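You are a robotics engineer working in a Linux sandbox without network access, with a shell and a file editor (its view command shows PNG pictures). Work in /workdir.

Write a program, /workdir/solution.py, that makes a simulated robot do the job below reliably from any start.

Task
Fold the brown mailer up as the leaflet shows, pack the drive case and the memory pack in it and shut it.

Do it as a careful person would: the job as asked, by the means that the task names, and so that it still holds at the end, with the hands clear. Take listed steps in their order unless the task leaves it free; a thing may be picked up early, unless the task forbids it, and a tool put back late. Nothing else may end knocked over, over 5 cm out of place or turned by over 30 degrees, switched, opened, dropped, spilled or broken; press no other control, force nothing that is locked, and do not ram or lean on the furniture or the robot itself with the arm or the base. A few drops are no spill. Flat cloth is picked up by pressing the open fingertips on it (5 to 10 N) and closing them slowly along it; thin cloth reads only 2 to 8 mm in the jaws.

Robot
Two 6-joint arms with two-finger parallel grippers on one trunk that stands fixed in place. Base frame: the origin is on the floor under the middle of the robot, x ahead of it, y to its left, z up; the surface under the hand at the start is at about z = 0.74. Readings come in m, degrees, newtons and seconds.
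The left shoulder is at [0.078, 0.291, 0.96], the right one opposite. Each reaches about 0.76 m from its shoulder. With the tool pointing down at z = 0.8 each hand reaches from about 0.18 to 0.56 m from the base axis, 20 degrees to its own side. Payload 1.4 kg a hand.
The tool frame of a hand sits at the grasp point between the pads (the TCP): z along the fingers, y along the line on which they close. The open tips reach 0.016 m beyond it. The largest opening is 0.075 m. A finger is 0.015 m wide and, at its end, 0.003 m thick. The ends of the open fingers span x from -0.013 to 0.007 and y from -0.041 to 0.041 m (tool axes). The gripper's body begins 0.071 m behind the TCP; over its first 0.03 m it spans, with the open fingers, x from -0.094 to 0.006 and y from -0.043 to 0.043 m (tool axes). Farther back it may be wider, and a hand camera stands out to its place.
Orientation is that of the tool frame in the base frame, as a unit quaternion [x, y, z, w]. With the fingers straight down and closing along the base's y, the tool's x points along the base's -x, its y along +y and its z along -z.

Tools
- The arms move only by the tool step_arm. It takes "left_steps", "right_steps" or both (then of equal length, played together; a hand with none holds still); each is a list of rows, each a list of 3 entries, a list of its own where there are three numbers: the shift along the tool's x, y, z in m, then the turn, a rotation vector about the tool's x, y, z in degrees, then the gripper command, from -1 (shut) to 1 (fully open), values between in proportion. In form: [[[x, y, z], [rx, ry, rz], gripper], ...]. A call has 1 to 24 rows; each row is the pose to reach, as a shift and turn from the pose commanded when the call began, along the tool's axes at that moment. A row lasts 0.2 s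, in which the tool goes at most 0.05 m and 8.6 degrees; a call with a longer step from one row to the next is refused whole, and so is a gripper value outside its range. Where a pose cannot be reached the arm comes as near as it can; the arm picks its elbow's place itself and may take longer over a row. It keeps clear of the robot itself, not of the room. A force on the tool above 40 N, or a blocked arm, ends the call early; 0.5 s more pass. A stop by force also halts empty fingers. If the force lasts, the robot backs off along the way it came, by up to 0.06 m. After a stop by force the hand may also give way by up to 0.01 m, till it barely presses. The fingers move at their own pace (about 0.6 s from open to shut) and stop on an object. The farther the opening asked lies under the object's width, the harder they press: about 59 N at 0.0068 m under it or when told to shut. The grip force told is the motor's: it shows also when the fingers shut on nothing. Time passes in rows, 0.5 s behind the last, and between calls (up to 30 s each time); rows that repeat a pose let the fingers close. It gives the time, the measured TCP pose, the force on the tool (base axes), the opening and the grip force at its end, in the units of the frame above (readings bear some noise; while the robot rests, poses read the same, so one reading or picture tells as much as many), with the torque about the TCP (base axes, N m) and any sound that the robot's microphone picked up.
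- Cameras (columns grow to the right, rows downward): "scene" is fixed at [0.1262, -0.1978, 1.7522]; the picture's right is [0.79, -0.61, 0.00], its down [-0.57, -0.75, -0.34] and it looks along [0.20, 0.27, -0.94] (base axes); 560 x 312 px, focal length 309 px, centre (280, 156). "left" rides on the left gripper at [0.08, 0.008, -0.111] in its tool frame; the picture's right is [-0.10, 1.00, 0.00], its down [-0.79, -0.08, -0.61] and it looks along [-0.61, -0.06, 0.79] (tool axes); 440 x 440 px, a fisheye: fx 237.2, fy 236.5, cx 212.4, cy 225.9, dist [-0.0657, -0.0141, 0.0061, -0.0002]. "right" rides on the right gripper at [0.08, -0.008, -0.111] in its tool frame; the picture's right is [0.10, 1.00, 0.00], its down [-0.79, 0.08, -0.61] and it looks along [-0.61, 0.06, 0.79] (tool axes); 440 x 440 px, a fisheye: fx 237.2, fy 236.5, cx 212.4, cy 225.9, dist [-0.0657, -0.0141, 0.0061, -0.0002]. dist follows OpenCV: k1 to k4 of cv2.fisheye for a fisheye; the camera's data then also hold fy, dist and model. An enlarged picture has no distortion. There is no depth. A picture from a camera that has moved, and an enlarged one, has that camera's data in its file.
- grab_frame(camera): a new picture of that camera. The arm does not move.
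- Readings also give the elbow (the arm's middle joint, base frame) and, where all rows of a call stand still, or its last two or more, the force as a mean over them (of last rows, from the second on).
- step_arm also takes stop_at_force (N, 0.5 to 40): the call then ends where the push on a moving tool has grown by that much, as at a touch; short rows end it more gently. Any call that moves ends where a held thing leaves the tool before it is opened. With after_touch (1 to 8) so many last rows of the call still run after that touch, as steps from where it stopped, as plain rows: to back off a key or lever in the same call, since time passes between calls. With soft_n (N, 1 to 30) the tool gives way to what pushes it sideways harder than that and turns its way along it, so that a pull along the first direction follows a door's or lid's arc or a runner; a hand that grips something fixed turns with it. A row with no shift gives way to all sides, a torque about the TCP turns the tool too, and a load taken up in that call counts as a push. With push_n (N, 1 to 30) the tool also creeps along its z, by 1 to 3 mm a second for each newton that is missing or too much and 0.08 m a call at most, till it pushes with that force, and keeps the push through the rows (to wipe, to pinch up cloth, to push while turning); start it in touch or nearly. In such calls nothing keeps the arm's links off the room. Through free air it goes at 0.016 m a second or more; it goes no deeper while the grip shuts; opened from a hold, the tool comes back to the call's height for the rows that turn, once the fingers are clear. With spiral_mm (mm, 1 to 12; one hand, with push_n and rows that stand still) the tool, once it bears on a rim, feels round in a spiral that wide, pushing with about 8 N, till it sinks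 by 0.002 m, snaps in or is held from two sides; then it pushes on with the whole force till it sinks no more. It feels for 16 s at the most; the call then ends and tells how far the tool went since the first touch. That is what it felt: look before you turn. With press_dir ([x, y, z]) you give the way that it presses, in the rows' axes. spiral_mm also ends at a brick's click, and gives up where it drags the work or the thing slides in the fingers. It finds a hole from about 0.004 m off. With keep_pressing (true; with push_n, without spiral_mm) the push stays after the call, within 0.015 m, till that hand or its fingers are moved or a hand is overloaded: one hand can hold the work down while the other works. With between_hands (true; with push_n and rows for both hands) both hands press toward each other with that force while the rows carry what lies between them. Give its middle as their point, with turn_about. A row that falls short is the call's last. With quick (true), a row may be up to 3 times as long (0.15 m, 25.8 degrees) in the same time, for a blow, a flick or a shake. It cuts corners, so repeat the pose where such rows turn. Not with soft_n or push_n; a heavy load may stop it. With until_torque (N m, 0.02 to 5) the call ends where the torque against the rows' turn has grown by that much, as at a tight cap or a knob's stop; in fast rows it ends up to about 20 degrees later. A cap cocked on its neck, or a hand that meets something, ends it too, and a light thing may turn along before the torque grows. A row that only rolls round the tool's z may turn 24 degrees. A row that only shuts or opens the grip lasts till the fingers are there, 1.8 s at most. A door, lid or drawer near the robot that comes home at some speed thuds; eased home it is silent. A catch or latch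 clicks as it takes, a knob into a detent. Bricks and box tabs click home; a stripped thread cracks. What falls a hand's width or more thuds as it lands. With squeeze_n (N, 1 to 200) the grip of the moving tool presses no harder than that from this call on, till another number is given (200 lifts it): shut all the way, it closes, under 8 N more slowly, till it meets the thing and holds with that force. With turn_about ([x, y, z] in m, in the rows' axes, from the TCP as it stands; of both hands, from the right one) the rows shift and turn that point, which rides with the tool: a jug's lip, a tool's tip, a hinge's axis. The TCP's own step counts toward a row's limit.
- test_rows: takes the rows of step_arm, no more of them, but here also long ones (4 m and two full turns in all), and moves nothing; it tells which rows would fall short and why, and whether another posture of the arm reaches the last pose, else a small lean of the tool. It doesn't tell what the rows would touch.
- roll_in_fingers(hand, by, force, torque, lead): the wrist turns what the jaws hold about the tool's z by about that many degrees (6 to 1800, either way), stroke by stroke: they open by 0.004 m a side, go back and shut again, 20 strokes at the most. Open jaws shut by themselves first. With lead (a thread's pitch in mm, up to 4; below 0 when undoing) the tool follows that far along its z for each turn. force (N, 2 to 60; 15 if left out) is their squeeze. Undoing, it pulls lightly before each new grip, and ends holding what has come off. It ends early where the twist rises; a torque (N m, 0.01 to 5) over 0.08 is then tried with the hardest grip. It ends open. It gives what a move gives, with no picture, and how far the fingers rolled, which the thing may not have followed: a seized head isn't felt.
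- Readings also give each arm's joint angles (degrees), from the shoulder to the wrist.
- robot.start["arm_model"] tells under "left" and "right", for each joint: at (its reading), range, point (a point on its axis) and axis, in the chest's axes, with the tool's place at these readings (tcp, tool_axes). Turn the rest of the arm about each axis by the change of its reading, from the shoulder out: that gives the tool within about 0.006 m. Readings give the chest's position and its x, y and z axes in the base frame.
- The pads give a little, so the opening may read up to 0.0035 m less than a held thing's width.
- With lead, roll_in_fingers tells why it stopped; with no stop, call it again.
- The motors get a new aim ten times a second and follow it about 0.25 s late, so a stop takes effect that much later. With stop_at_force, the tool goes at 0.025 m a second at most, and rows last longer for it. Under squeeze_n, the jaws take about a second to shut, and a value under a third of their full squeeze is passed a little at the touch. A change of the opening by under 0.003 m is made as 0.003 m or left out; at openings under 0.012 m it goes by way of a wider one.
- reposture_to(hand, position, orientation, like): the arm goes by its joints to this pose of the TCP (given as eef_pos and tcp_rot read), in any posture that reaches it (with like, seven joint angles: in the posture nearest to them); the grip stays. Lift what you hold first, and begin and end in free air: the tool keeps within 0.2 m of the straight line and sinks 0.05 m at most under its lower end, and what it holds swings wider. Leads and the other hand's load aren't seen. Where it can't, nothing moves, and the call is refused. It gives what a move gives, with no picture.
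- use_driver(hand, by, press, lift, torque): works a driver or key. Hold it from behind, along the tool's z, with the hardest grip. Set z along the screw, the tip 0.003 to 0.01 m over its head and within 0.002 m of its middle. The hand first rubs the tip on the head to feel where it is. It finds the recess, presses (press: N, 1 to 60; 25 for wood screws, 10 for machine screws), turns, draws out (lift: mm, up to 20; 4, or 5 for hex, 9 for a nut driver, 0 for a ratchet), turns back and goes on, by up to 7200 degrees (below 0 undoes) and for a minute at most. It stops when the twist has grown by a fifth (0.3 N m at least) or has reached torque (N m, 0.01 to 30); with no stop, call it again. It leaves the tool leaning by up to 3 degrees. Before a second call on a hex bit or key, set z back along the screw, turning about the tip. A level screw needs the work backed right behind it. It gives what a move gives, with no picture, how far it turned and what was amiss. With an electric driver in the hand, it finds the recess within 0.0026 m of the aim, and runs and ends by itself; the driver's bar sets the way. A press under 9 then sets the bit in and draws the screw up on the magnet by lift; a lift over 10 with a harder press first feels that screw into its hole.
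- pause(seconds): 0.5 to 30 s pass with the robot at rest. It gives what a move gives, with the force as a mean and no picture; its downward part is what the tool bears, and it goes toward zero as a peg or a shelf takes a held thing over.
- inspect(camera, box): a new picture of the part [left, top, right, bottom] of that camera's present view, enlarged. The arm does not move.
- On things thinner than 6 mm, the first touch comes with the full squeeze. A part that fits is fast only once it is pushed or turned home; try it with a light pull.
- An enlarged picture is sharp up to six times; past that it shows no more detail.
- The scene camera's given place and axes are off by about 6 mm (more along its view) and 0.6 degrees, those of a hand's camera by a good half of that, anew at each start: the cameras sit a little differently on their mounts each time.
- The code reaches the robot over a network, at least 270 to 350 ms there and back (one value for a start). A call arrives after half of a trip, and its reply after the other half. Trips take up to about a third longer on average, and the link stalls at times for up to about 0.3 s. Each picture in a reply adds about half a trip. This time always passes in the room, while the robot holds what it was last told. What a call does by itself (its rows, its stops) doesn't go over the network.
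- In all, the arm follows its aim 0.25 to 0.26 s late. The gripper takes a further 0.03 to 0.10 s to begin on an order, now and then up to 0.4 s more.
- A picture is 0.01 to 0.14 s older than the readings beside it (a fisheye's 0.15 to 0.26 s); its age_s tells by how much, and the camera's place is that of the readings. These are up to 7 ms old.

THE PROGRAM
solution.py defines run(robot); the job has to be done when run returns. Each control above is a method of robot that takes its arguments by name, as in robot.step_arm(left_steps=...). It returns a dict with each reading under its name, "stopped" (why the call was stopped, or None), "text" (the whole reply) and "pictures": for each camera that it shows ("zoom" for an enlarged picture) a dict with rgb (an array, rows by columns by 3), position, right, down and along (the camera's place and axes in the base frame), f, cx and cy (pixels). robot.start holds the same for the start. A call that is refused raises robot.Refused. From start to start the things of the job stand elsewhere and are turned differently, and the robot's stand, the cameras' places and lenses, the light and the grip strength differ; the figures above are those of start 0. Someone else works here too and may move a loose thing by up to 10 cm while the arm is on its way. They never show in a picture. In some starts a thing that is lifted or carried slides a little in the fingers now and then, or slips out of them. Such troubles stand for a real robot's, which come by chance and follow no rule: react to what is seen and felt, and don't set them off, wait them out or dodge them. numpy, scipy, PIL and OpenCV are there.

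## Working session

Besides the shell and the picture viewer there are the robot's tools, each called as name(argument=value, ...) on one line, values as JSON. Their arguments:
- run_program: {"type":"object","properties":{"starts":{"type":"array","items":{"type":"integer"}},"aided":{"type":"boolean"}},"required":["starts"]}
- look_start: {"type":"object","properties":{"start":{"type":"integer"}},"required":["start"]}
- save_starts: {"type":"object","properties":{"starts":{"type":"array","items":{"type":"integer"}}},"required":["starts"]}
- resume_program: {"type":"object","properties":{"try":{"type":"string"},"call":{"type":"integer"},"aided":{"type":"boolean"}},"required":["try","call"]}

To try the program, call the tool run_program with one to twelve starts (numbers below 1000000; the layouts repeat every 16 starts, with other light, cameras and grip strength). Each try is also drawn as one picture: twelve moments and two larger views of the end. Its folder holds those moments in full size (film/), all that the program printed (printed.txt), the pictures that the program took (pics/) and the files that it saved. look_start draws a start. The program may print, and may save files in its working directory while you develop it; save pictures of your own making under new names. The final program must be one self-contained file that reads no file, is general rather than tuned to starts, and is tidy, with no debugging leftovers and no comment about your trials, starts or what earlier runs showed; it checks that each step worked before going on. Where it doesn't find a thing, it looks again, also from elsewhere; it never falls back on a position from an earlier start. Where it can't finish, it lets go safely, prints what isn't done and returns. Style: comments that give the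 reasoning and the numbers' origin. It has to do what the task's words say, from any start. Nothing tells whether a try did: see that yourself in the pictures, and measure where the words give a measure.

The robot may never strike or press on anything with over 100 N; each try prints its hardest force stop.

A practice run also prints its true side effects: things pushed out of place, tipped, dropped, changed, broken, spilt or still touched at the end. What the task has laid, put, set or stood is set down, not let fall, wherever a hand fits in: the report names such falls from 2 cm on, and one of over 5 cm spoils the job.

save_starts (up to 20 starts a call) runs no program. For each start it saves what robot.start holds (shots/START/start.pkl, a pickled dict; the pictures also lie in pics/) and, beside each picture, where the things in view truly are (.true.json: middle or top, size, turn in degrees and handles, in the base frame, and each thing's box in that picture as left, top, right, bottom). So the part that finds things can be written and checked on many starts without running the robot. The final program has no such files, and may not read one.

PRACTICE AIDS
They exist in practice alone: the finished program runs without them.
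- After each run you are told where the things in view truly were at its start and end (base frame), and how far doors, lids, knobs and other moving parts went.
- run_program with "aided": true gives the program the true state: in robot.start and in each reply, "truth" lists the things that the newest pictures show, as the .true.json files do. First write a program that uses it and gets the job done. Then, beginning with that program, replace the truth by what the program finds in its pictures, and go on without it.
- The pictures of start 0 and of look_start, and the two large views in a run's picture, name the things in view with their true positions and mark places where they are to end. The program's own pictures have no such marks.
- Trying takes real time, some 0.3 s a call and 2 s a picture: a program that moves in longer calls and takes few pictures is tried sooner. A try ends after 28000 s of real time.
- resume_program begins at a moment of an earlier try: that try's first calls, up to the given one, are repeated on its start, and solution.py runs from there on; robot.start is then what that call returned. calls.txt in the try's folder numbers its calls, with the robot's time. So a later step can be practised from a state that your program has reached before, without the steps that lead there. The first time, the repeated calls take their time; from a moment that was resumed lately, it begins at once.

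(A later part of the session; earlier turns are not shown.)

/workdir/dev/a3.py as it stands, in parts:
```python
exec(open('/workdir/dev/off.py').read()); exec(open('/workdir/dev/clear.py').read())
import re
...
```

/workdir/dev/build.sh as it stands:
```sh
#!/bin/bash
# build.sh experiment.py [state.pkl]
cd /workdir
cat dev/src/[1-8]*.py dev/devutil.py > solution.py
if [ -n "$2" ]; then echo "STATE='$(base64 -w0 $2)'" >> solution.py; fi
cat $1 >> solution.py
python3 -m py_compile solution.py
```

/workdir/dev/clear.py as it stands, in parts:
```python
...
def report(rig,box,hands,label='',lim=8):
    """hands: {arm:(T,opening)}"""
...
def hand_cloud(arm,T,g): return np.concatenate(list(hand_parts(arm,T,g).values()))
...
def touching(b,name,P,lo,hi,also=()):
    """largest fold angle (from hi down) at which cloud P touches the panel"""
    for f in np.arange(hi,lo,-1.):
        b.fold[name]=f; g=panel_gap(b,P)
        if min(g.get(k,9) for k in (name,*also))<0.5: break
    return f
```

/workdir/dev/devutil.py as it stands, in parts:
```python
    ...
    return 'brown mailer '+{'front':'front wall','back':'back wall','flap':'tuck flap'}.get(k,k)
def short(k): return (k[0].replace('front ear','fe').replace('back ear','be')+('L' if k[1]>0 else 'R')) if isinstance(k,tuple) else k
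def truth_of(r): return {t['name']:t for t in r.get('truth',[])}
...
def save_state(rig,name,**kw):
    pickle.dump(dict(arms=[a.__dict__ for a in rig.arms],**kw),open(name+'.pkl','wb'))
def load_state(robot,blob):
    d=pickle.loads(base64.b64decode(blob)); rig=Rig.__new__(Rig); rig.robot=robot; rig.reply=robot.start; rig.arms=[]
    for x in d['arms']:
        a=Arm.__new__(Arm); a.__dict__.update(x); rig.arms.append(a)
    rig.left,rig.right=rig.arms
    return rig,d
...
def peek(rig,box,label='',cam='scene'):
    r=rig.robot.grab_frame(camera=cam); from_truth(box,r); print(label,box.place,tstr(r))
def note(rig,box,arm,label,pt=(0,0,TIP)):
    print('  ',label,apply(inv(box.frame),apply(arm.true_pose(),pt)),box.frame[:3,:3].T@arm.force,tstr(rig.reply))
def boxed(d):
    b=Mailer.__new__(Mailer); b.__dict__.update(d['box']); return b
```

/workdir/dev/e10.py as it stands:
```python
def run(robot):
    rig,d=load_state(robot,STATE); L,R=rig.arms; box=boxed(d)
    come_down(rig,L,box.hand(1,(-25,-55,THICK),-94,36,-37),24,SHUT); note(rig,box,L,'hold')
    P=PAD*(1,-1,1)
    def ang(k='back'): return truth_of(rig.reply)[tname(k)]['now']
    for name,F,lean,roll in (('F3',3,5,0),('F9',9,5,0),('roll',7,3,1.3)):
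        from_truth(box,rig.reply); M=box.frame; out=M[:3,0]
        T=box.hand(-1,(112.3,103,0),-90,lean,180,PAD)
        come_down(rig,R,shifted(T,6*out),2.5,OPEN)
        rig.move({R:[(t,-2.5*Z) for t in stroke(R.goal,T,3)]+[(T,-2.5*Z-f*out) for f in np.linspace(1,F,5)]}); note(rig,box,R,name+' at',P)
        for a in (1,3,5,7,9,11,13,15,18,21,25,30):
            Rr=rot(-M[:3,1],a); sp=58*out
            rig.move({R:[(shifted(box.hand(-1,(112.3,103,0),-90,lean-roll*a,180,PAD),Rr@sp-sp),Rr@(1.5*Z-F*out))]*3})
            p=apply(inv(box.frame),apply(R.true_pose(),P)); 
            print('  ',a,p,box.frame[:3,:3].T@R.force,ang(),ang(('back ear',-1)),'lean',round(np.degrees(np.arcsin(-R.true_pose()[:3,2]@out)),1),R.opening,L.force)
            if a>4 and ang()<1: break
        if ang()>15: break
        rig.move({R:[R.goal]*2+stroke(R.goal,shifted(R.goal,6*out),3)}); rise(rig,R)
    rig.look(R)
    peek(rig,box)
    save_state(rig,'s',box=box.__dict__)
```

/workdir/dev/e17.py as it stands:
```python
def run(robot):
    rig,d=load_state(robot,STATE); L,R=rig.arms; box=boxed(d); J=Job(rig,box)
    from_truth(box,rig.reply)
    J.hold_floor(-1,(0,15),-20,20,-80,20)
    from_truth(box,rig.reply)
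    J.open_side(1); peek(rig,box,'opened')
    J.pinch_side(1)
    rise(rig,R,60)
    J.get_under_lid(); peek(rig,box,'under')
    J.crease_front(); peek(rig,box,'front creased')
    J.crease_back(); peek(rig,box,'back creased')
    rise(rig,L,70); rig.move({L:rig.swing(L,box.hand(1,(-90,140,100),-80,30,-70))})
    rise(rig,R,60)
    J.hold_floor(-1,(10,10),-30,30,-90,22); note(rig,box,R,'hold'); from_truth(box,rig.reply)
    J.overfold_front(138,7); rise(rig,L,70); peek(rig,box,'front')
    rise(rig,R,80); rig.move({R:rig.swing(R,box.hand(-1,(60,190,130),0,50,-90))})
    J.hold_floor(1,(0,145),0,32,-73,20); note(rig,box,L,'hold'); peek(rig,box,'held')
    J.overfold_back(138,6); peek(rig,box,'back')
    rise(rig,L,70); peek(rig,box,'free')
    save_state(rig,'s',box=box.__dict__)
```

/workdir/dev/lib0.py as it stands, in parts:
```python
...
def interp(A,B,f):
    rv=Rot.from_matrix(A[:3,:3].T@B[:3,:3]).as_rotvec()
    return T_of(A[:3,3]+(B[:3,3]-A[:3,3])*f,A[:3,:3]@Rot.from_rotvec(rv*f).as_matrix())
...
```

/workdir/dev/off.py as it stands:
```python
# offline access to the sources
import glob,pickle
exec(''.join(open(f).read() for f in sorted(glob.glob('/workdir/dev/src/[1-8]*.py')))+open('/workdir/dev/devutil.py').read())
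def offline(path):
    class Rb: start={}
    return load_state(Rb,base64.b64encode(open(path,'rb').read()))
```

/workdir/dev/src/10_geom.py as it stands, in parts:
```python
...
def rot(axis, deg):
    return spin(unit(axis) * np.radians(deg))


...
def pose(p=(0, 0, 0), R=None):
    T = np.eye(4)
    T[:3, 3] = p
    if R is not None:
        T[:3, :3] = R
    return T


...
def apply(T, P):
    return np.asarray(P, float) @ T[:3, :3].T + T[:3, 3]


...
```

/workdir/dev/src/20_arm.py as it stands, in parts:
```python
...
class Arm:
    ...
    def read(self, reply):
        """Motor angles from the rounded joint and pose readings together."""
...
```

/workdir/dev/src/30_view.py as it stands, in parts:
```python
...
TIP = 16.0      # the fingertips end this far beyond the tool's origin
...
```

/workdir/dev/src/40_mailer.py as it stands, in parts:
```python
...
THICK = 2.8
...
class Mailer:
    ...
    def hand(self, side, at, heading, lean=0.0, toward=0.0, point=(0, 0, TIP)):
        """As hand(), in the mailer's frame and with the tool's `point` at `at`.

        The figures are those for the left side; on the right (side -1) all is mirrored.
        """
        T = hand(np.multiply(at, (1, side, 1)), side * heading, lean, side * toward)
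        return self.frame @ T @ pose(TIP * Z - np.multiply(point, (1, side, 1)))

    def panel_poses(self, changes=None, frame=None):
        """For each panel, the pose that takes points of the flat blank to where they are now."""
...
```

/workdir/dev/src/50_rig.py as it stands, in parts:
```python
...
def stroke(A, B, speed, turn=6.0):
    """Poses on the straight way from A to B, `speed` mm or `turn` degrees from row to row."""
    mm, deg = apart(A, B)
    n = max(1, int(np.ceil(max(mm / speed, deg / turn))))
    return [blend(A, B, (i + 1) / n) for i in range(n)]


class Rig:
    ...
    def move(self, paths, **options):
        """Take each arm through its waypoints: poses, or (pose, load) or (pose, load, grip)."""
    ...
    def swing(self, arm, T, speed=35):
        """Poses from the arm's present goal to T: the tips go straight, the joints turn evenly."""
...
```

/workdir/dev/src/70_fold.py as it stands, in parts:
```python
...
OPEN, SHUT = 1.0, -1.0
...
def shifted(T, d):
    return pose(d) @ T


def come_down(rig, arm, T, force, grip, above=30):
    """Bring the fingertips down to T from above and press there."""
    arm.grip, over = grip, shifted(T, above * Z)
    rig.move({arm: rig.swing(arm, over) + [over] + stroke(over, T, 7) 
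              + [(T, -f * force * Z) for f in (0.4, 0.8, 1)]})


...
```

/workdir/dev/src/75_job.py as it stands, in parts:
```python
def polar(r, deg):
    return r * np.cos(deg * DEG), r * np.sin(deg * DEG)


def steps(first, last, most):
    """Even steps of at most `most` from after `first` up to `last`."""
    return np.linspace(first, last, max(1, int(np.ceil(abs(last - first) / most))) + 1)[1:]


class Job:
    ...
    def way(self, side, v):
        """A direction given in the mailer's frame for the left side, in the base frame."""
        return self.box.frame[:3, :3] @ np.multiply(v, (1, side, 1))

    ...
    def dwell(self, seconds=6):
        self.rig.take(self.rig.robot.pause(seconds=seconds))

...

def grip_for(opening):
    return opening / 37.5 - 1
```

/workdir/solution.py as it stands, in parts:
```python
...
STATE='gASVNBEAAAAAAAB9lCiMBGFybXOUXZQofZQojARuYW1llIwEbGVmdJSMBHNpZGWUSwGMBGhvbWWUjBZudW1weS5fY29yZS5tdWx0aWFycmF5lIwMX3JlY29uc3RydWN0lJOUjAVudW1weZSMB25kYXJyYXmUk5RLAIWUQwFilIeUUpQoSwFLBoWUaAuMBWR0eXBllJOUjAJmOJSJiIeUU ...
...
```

```bash
cd /workdir; tail -1 runs/036_start3/calls.txt
python3 - <<'EOF'
p='/workdir/dev/src/75_job.py'; s=open(p).read()
s=s.replace('''

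def grip_for''','''
    def hold_inside(self, side, force=14):
        """Press on the floor between the standing walls."""
        arm = self.arm[side]
        come_down(self.rig, arm, self.box.hand(side, (0, 32, THICK), -90, 28, -80), force, SHUT, 80)

    def ear_finger(self, wall, side, deg, clear=0.0):
        """Shut fingers against the outside of an ear that is folded by `deg`."""
        ear, end = (wall + " ear", side), -1 if wall == "front" else 1
        at = apply(self.box.panel_poses({ear: deg}, np.eye(4))[ear], (end * 89, side * 123, -3 - clear))
        if wall == "front":
            return self.box.hand(side, at * (1, side, 1), -90, 42, -85)
        toward = np.interp(deg, (0, 130), (-97, -45))
        return self.box.hand(side, at * (1, side, 1), toward + 90, 55, toward)

    def fold_ear(self, wall, side, top=135):
        rig, arm = self.rig, self.arm[side]
        now = self.box.fold[wall + " ear", side]
        first = self.ear_finger(wall, side, now, 10)
        before = shifted(first, self.way(side, (0, 40, 30)))
        arm.grip = SHUT
        rig.move({arm: rig.swing(arm, before) + stroke(before, first, 15)})
        def push(deg):
            T, ahead = (self.ear_finger(wall, side, deg, c) for c in (0, -1))
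            return T, 1.6 * (ahead - T)[:3, 3]
        for aa in (steps(now, 45, 9), steps(45, 90, 9), steps(90, top, 9)):
            rig.move({arm: [push(a) for a in aa]})
            note(rig,self.box,arm,aa[-1])
        self.dwell(5)
        path = [self.ear_finger(wall, side, a) for a in steps(top, 75, 12)]
        rig.move({arm: path + stroke(path[-1], shifted(path[-1], self.way(side, (0, 65, 35))), 20)})

    def side_hand(self, side, v, z, opening, lean):
        """Open fingers across a side wall, the tip of the inner one at (v, z)."""
        tilt = np.array([12, -lean])
        return self.box.hand(side, (-8, v, z), 0, np.hypot(*tilt), np.degrees(np.arctan2(*tilt[::-1])),
                             (0, -opening / 2, TIP))

    def roll_path(self):
        path = [(205, 10, 75, 45), (200, 16, 75, 45)]
        for a in steps(8, 106, 8):
            v, z = polar(np.interp(a, (8, 106), (108, 105)), a)
            path.append((93 + v + 2, 1.4 + z, 75, np.interp(a, (40, 106), (45, 20))))
        for a in steps(128, 180, 10):
            v, z = polar(np.interp(a, (128, 180), (48, 42)), a)
            path.append((93 + v, 64 + z, np.interp(a, (128, 180), (75, 66)), np.interp(a, (128, 180), (20, 0))))
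        path += [(52, 56, 62, 0), (54, 48, 52, 0), (56, 40, 42, 0), (59, 32, 37, 0), (63, 25, 32, 0), (68, 20, 27, 0)]
        return path


def grip_for''',1)
open(p,'w').write(s)
EOF
cat > dev/p4.py <<'EOF'
exec(open('/workdir/dev/off.py').read()); exec(open('/workdir/dev/clear.py').read())
rig,d=offline('/workdir/runs/036_start3/s.pkl'); L,R=rig.arms
for s,A,B in ((1,L,R),(-1,R,L)):
  b=boxed(d); b.fold=dict(b.fold); L.last=L.home;R.last=R.home; J=Job(rig,b)
  H=b.hand(-s,(0,32,THICK),-90,28,-80)
  report(rig,b,{B:(H,0)},'hold',15)
  for w in ('back','front'):
    for a in (0,45,90,135):
      T=J.ear_finger(w,s,a); f=touching(b,(w+' ear',s),hand_cloud(A,T,0),a-25,a+35)
      report(rig,b,{A:(T,0),B:(H,0)},f'{w} {a} {f}',10)
    b.fold[w+' ear',s]=85
  if s>0:
   b.fold['outer',s]=90;b.fold['top',s]=90;b.fold['inner',s]=90
   for p in J.roll_path()[::4]+J.roll_path()[-1:]:
    report(rig,b,{A:(J.side_hand(s,*p),p[2]),B:(H,0)},str(np.round(p)),10)
EOF
python3 dev/p4.py | sed 's/| [LR] q=\[[^]]*\] tip(floor:0) fing(floor:[0-9])//'
```

```text
83 211.8 s grab_frame
hold  body(front:14)
back 0 7.0 | L q=[9, 73, 49, 69, 36, -16] tip(beL:0) fing(beL:1)  | hands 130 links 199
back 45 51.0 | L q=[8, 51, 95, 22, 35, 13] tip(beL:0) fing(beL:4)  | hands 115 links 183
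back 90 92.0 | L q=[11, 40, 122, -18, 43, 44] tip(beL:0) fing(beL:6)  | hands 94 links 155
back 135 133.0 | L q=[18, 38, 134, -42, 58, 66] tip(beL:0) fing(beL:8)  | hands 69 links 125
front 0 8.0 | L q=[17, 22, 131, 16, 48, -80] tip(feL:2) fing(feL:0)  | hands 89 links 128
front 45 52.0 | L q=[18, 25, 124, 18, 48, -79] tip(feL:0) fing(feL:0)  | hands 83 links 114
front 90 93.0 | L q=[22, 27, 121, 17, 49, -74] tip(feL:0) fing(feL:0)  | hands 63 links 91
front 135 138.0 | L q=[26, 26, 123, 12, 50, -69] tip(feL:0) fing(feL:1)  | hands 40 links 70
[205  10  75  45] | L q=[-7, 52, 99, 29, 43, -19] fing(table:-40) body(table:9)  | hands 204 links 273
[187.  56.  75.  45.] | L q=[-4, 44, 102, 32, 43, -15]  | hands 171 links 238
[147.  94.  75.  37.] | L q=[4, 32, 107, 30, 51, -4]  | hands 124 links 183
[ 93. 107.  75.  26.] | L q=[17, 25, 108, 29, 65, 9]  | hands 70 links 113
[55. 90. 72. 13.] | L q=[28, 27, 104, 31, 80, 19] fing(lid:9,flap:7)  | hands 33 links 59
[51. 64. 66.  0.] | L q=[35, 32, 99, 35, 94, 24] fing(lid:4,flap:10,wingL:4)  | hands 17 links 46
[59 32 37  0] | L q=[36, 36, 100, 30, 94, 25] tip(feL:0,outerL:2) fing(lid:0,feL:0,beL:3,outerL:2,topL:3,innerL:8,wingL:0) body(lid:6,wingL:6) link(flap:12)  | hands 9 links 41
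[68 20 27  0] | L q=[35, 37, 102, 27, 94, 24] tip(feL:0,outerL:1) fing(lid:0,feL:0,beL:0,outerL:1,topL:2,innerL:7,wingL:0) body(lid:5,wingL:5) link(flap:10)  | hands 12 links 43
hold  body(front:14)
back 0 7.0 | R q=[0, 45, 108, 18, 36, 10] tip(beR:0) fing(beR:1)  | hands 130 links 205
back 45 51.0 | R q=[2, 34, 135, -22, 42, 40] tip(beR:0) fing(beR:4)  | hands 115 links 191
back 90 92.0 | R q=[10, 31, 152, -53, 60, 66] tip(beR:0) fing(beR:6)  | hands 94 links 164
back 135 133.0 | R q=[22, 33, 155, -64, 81, 85] tip(beR:0) fing(beR:8)  | hands 69 links 131
front 0 8.0 | R q=[26, 7, 156, -16, 61, -43] tip(feR:2) fing(feR:0)  | hands 89 links 134
front 45 52.0 | R q=[24, 10, 151, -12, 60, -45] tip(feR:0) fing(feR:0)  | hands 83 links 123
front 90 93.0 | R q=[26, 13, 145, -12, 61, -43] tip(feR:0) fing(feR:0)  | hands 63 links 100
front 135 138.0 | R q=[31, 15, 143, -14, 64, -38] tip(feR:0) fing(feR:1)  | hands 40 links 77
```

```bash
cd /workdir; python3 - <<'EOF'
p='/workdir/dev/src/75_job.py'; s=open(p).read()
s=s.replace("(0, 32, THICK), -90, 28, -80)","(0, 45, THICK), -90, 30, -85)").replace("(0, 130), (-97, -45)","(0, 130), (-93, -45)")
i=s.index("    def side_hand"); j=s.index("def grip_for")
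s=s[:i]+'''    def side_hand(self, side, v, z, opening, lean):
        """Fingers across a side wall, the tip of the inner one at (v, z)."""
        back = np.interp(lean, (0, 45), (22, 0))
        T = self.box.hand(side, (-12, v, z), 0, lean, -90, (0, -opening / 2, TIP))
        tip, R = apply(T, (0, -side * opening / 2, TIP)), rot(self.way(1, -Y), back)
        return pose(tip - R @ tip, R) @ T

    def roll_path(self):
        path = [(207, 7, 0, 45), (200, 14, 0, 45)]
        for a in steps(8, 106, 7):
            v, z = polar(np.interp(a, (8, 106), (108, 105)), a)
            path.append((93 + v + 2, 1.4 + z, 0, np.interp(a, (40, 106), (45, 22))))
        for a in steps(128, 180, 7):
            v, z = polar(np.interp(a, (128, 180), (48, 42)), a)
            path.append((93 + v, 64 + z, np.interp(a, (135, 175), (0, 66)), np.interp(a, (128, 170), (22, 0))))
        path += [(52, 56, 62, 0), (54, 48, 52, 0), (56, 40, 42, 0), (59, 32, 37, 0), (63, 25, 32, 0), (68, 20, 27, 0)]
        return path


'''+s[j:]
open(p,'w').write(s)
EOF
cat > dev/p4.py <<'EOF'
exec(open('/workdir/dev/off.py').read()); exec(open('/workdir/dev/clear.py').read())
rig,d=offline('/workdir/runs/036_start3/s.pkl'); L,R=rig.arms
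for s,A,B in ((1,L,R),(-1,R,L)):
   b=boxed(d); b.fold=dict(b.fold); L.last=L.home;R.last=R.home; J=Job(rig,b)
   H=b.hand(-s,(0,45,THICK),-90,30,-85)
   for t in (1,-1): b.fold['outer',t]=b.fold['top',t]=b.fold['inner',t]=b.fold['front ear',t]=b.fold['back ear',t]=90
   b.fold['back']=87
   report(rig,b,{B:(H,0)},'hold',15)
   for p in J.roll_path()[::4]+J.roll_path()[-1:]:
    report(rig,b,{A:(J.side_hand(s,*p),p[2]),B:(H,0)},str(np.round(p)),10)
EOF
python3 dev/p4.py | sed 's/| [LR] q=\[[^]]*\] tip(floor:0).* |/|/'
cat > dev/e19.py <<'EOF'
def run(robot):
    rig,d=load_state(robot,STATE); L,R=rig.arms; box=boxed(d); J=Job(rig,box)
    rig.move({R:rig.swing(R,box.hand(-1,(0,170,150),-60,30,-90))})
    J.hold_inside(-1); note(rig,box,R,'hold')
    J.fold_ear('back',1); peek(rig,box,'back ear')
    J.fold_ear('front',1); peek(rig,box,'front ear')
    save_state(rig,'s',box=box.__dict__)
EOF
dev/build.sh dev/e19.py runs/036_start3/s.pkl
```

```text
hold | R q=[34, 30, 124, 0, 72, -39] tip(floor:0) fing(floor:5,feR:4,beR:6,outerR:4,topR:0,innerR:0) body(lid:12,feR:12,outerR:10,topR:9,innerR:12,wingR:12) link(lid:13,flap:3,wingR:18)
[207   7   0  45] | L q=[-2, 55, 89, 47, 46, -18] | hands 224 links 283
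[189.  53.   0.  45.] | L q=[1, 47, 91, 51, 46, -14] | hands 190 links 254
[153.  91.   0.  39.] | L q=[8, 36, 97, 45, 50, -4] | hands 148 links 204
[104. 107.   0.  29.] | L q=[19, 27, 102, 37, 61, 9] | hands 99 links 139
[60. 98.  0. 19.] | L q=[31, 25, 104, 30, 76, 20] fing(lid:7,flap:0,wingL:9) body(flap:0) | hands 55 links 76
[51. 79. 42.  5.] | L q=[36, 24, 109, 24, 93, 24] fing(lid:7,flap:4) | hands 40 links 64
[52 56 62  0] | L q=[38, 25, 113, 19, 99, 25] fing(lid:8,wingL:9) | hands 28 links 62
[63 25 32  0] | L q=[38, 30, 114, 13, 99, 26] tip(outerL:1) fing(lid:7,feL:4,beL:6,outerL:1,topL:2,innerL:7,wingL:7) | hands 28 links 62
[68 20 27  0] | L q=[38, 31, 115, 12, 99, 25] tip(outerL:1) fing(lid:7,feL:4,beL:5,outerL:1,topL:2,innerL:7,wingL:7) | hands 30 links 64
hold | L q=[34, 38, 108, 17, 63, -64] tip(floor:0) fing(floor:5,feL:4,beL:6,outerL:4,topL:0,innerL:0) body(lid:12,feL:12,outerL:10,topL:9,innerL:12,wingL:12) link(lid:1,flap:-7,wingL:5)
[207   7   0  45] | R q=[-10, 34, 134, 8, 45, 4] | hands 224 links 284
[189.  53.   0.  45.] | R q=[-6, 23, 134, 15, 46, 9] | hands 190 links 261
[153.  91.   0.  39.] | R q=[4, 13, 134, 17, 54, 21] | hands 148 links 214
[104. 107.   0.  29.] | R q=[19, 9, 128, 19, 69, 34] | hands 99 links 151
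[60. 98.  0. 19.] | R q=[31, 15, 120, 22, 85, 43] fing(lid:7,flap:0,wingR:9) body(flap:0) | hands 55 links 88
[51. 79. 42.  5.] | R q=[38, 18, 118, 26, 102, 48] fing(lid:7,flap:4) | hands 40 links 74
[52 56 62  0] | R q=[40, 21, 119, 24, 107, 50] fing(lid:8,wingR:9) | hands 28 links 71
[63 25 32  0] | R q=[40, 26, 121, 18, 108, 51] tip(outerR:1) fing(lid:7,feR:4,beR:6,outerR:1,topR:2,innerR:7,wingR:7) | hands 28 links 60
[68 20 27  0] | R q=[40, 27, 121, 16, 107, 50] tip(outerR:1) fing(lid:7,feR:4,beR:5,outerR:1,topR:2,innerR:7,wingR:7) | hands 30 links 59
```

```bash
cd /workdir; sed -i 's/(0, 45, THICK), -90, 30, -85)/(8, 38, THICK), -90, 27, -72)/; s/np.interp(lean, (0, 45), (22, 0))/np.interp(lean, (20, 45), (24, 0))/' dev/src/75_job.py; dev/build.sh dev/e19.py runs/036_start3/s.pkl
```

```text
(no output)
```

resume_program(try="036_start3", call=83, aided=true)

```text
start 3: the program ran to its end; ended at 258 s after 16 calls; force stops 0; side effects: mailer is still touched; picture: runs/037_start3/film.png
truly, at the start (base frame, m): brown mailer middle [0.383, -0.011, 0.741], turned -83.0 degrees; drive case middle [0.408, 0.301, 0.748], turned -161.0 degrees; brown mailer inside top [0.387, -0.011, 0.743], turned -83.0 degrees; memory pack middle [0.384, -0.375, 0.748], turned -52.0 degrees; brown mailer right inner wall middle [0.408, -0.201, 0.741], turned to 0.0 degrees (shut 90.0, open 0.0); brown mailer right wall top middle [0.404, -0.168, 0.741], turned to 0.0 degrees (shut 90.0, open 0.0); brown mailer right front ear middle [0.316, -0.135, 0.741], turned to -0.0 degrees (shut 90.0, open 0.0); brown mailer right outer wall middle [0.4, -0.134, 0.741], turned to -0.0 degrees (shut 90.0, open 0.0); brown mailer left front ear middle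 [0.286, 0.091, 0.741], turned to -0.0 degrees (shut 90.0, open 0.0); brown mailer right back ear middle [0.481, -0.113, 0.741], turned to 0.0 degrees (shut 90.0, open 0.0); brown mailer left outer wall middle [0.367, 0.112, 0.741], turned to -0.0 degrees (shut 90.0, open 0.0); brown mailer left wall top middle [0.363, 0.145, 0.741], turned to 0.0 degrees (shut 90.0, open 0.0); brown mailer left inner wall middle [0.358, 0.178, 0.741], turned to 0.0 degrees (shut 90.0, open 0.0); brown mailer front wall middle [0.3, -0.022, 0.741], turned to 0.0 degrees (shut 90.0, open 0.0); brown mailer back wall middle [0.467, 0.0, 0.741], turned to -0.0 degrees (shut 90.0, open 0.0); brown mailer left back ear middle [0.451, 0.112, 0.741], turned to 0.0 degrees (shut 90.0, open 0.0)
truly, at the end (base frame, m): brown mailer middle [0.383, -0.014, 0.741], turned -103.0 degrees; drive case middle [0.408, 0.301, 0.748], turned -161.0 degrees; brown mailer inside top [0.387, -0.015, 0.743], turned -103.0 degrees; memory pack middle [0.384, -0.375, 0.748], turned -52.0 degrees; brown mailer back wall middle [0.445, -0.028, 0.77], turned to 71.0 degrees (shut 90.0, open 0.0); brown mailer front wall middle [0.325, 0.0, 0.771], turned to 80.5 degrees (shut 90.0, open 0.0); brown mailer left inner wall middle [0.425, 0.168, 0.759], turned to 28.3 degrees (shut 90.0, open 0.0); brown mailer right outer wall middle [0.355, -0.134, 0.742], turned to 0.0 degrees (shut 90.0, open 0.0); brown mailer left front ear middle [0.351, 0.11, 0.77], turned to 0.5 degrees (shut 90.0, open 0.0); brown mailer right back ear middle [0.419, -0.139, 0.769], turned to -0.8 degrees (shut 90.0, open 0.0); brown mailer right front ear middle [0.299, -0.111, 0.77], turned to -1.0 degrees (shut 90.0, open 0.0);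 brown mailer left wall top middle [0.418, 0.14, 0.742], turned to 4.8 degrees (shut 90.0, open 0.0); brown mailer left outer wall middle [0.411, 0.107, 0.742], turned to 0.0 degrees (shut 90.0, open 0.0); brown mailer right wall top middle [0.347, -0.167, 0.742], turned to -0.0 degrees (shut 90.0, open 0.0); brown mailer left back ear middle [0.445, 0.072, 0.776], turned to 72.3 degrees (shut 90.0, open 0.0); brown mailer lid middle [0.471, -0.034, 0.849], turned to 0.5 degrees (shut 90.0, open 0.0)
truly, parts that move: brown mailer right inner wall turns from 90 (shut) to 0 (open) degrees: 0 at the start, 0 to 0 on the way, 0 at the end; brown mailer right wall top turns from 90 (shut) to 0 (open) degrees: 0 at the start, 0 to 0 on the way, -0 at the end; brown mailer right front ear turns from 90 (shut) to 0 (open) degrees: -0 at the start, -4.1 to 1.3 on the way, -1 at the end; brown mailer right outer wall turns from 90 (shut) to 0 (open) degrees: -0 at the start, -0 to 0.8 on the way, 0 at the end; brown mailer left front ear turns from 90 (shut) to 0 (open) degrees: -0 at the start, -4.1 to 10.9 on the way, 0.5 at the end; brown mailer right back ear turns from 90 (shut) to 0 (open) degrees: 0 at the start, -7.9 to 0 on the way, -0.8 at the end; brown mailer left outer wall turns from 90 (shut) to 0 (open) degrees: -0 at the start, -0.1 to 3.4 on the way, 0 at the end; brown mailer left wall top turns from 90 (shut) to 0 (open) degrees: 0 at the start, 0 to 14.9 on the way, 4.8 at the end
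   hold [  2.7 -40.3   1.5] [-1.3 -1.1 20.6] [381 -14 741 y-12 t0] front=80 back=81 feL=-1 topL=5 innerL=28 feR=-1
   45.0 [ 37.1 114.4  38.1] [ 3.5  2.6 -1.6] [381 -14 741 y-12 t0] front=80 back=89 feL=-1 beL=47 topL=5 innerL=28 feR=-1
   90.0 [22.5 91.5 38.8] [ 1.5  1.3 -2.6] [381 -14 741 y-12 t0] front=80 back=81 feL=-1 beL=93 topL=5 innerL=28 feR=-1
   135.0 [34.1 70.  41. ] [-0.7  0.5  1.1] [381 -14 741 y-12 t0] front=80 back=71 feL=-1 beL=124 topL=5 innerL=28 feR=-1
back ear [371.4 -12.1 -11.9] [381 -14 741 y-12 t0] front=80 back=71 feL=-1 beL=72 topL=5 innerL=28 feR=-1
   45.0 [-43.4 116.4  38.9] [-1.5  1.1 -0.1] [382 -14 741 y-12 t0] front=101 back=71 feL=11 beL=72 topL=5 innerL=28 feR=-1
   90.0 [-47.4  93.5  36.4] [-4.2  0.9  1.3] [382 -14 741 y-12 t0] front=103 back=71 feL=6 beL=72 topL=5 innerL=28 feR=-1
   135.0 [-49.7  68.7  38.1] [ 1.7  1.6 -0.1] [382 -14 741 y-12 t0] front=103 back=71 feL=2 beL=72 topL=5 innerL=28 feR=-1
front ear [372.8 -12.2 -12.9] [383 -14 741 y-13 t0] front=80 back=71 beL=72 topL=5 innerL=28 feR=-1
```

```bash
cd /workdir && ls dev dev/src && wc -l dev/src/*.py
```

```text
dev:
a1.py
a2.py
a3.py
bodyB.pkl
build.sh
cal.pkl
cal1.py
cal2.py
cal3.py
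cal4.py
cal5.py
clear.py
devutil.py
e1.py
e10.py
e11.py
e12.py
e13.py
e14.py
e15.py
e16.py
e17.py
e18.py
e19.py
e2.py
e3.py
e4.py
e5.py
e6.py
e7.py
e8.py
e9.py
edges.py
fit0.py
geo.py
last.sh
lib0.py
mont.py
off.py
outl.py
p1.py
p2.py
p3.py
p4.py
rect1.py
rect2.py
src
tip0.py
tip1.py

dev/src:
10_geom.py
20_arm.py
30_view.py
40_mailer.py
50_rig.py
60_calib.py
70_fold.py
75_job.py
  104 dev/src/10_geom.py
  146 dev/src/20_arm.py
   90 dev/src/30_view.py
  183 dev/src/40_mailer.py
  112 dev/src/50_rig.py
   54 dev/src/60_calib.py
   39 dev/src/70_fold.py
  219 dev/src/75_job.py
  947 total
```

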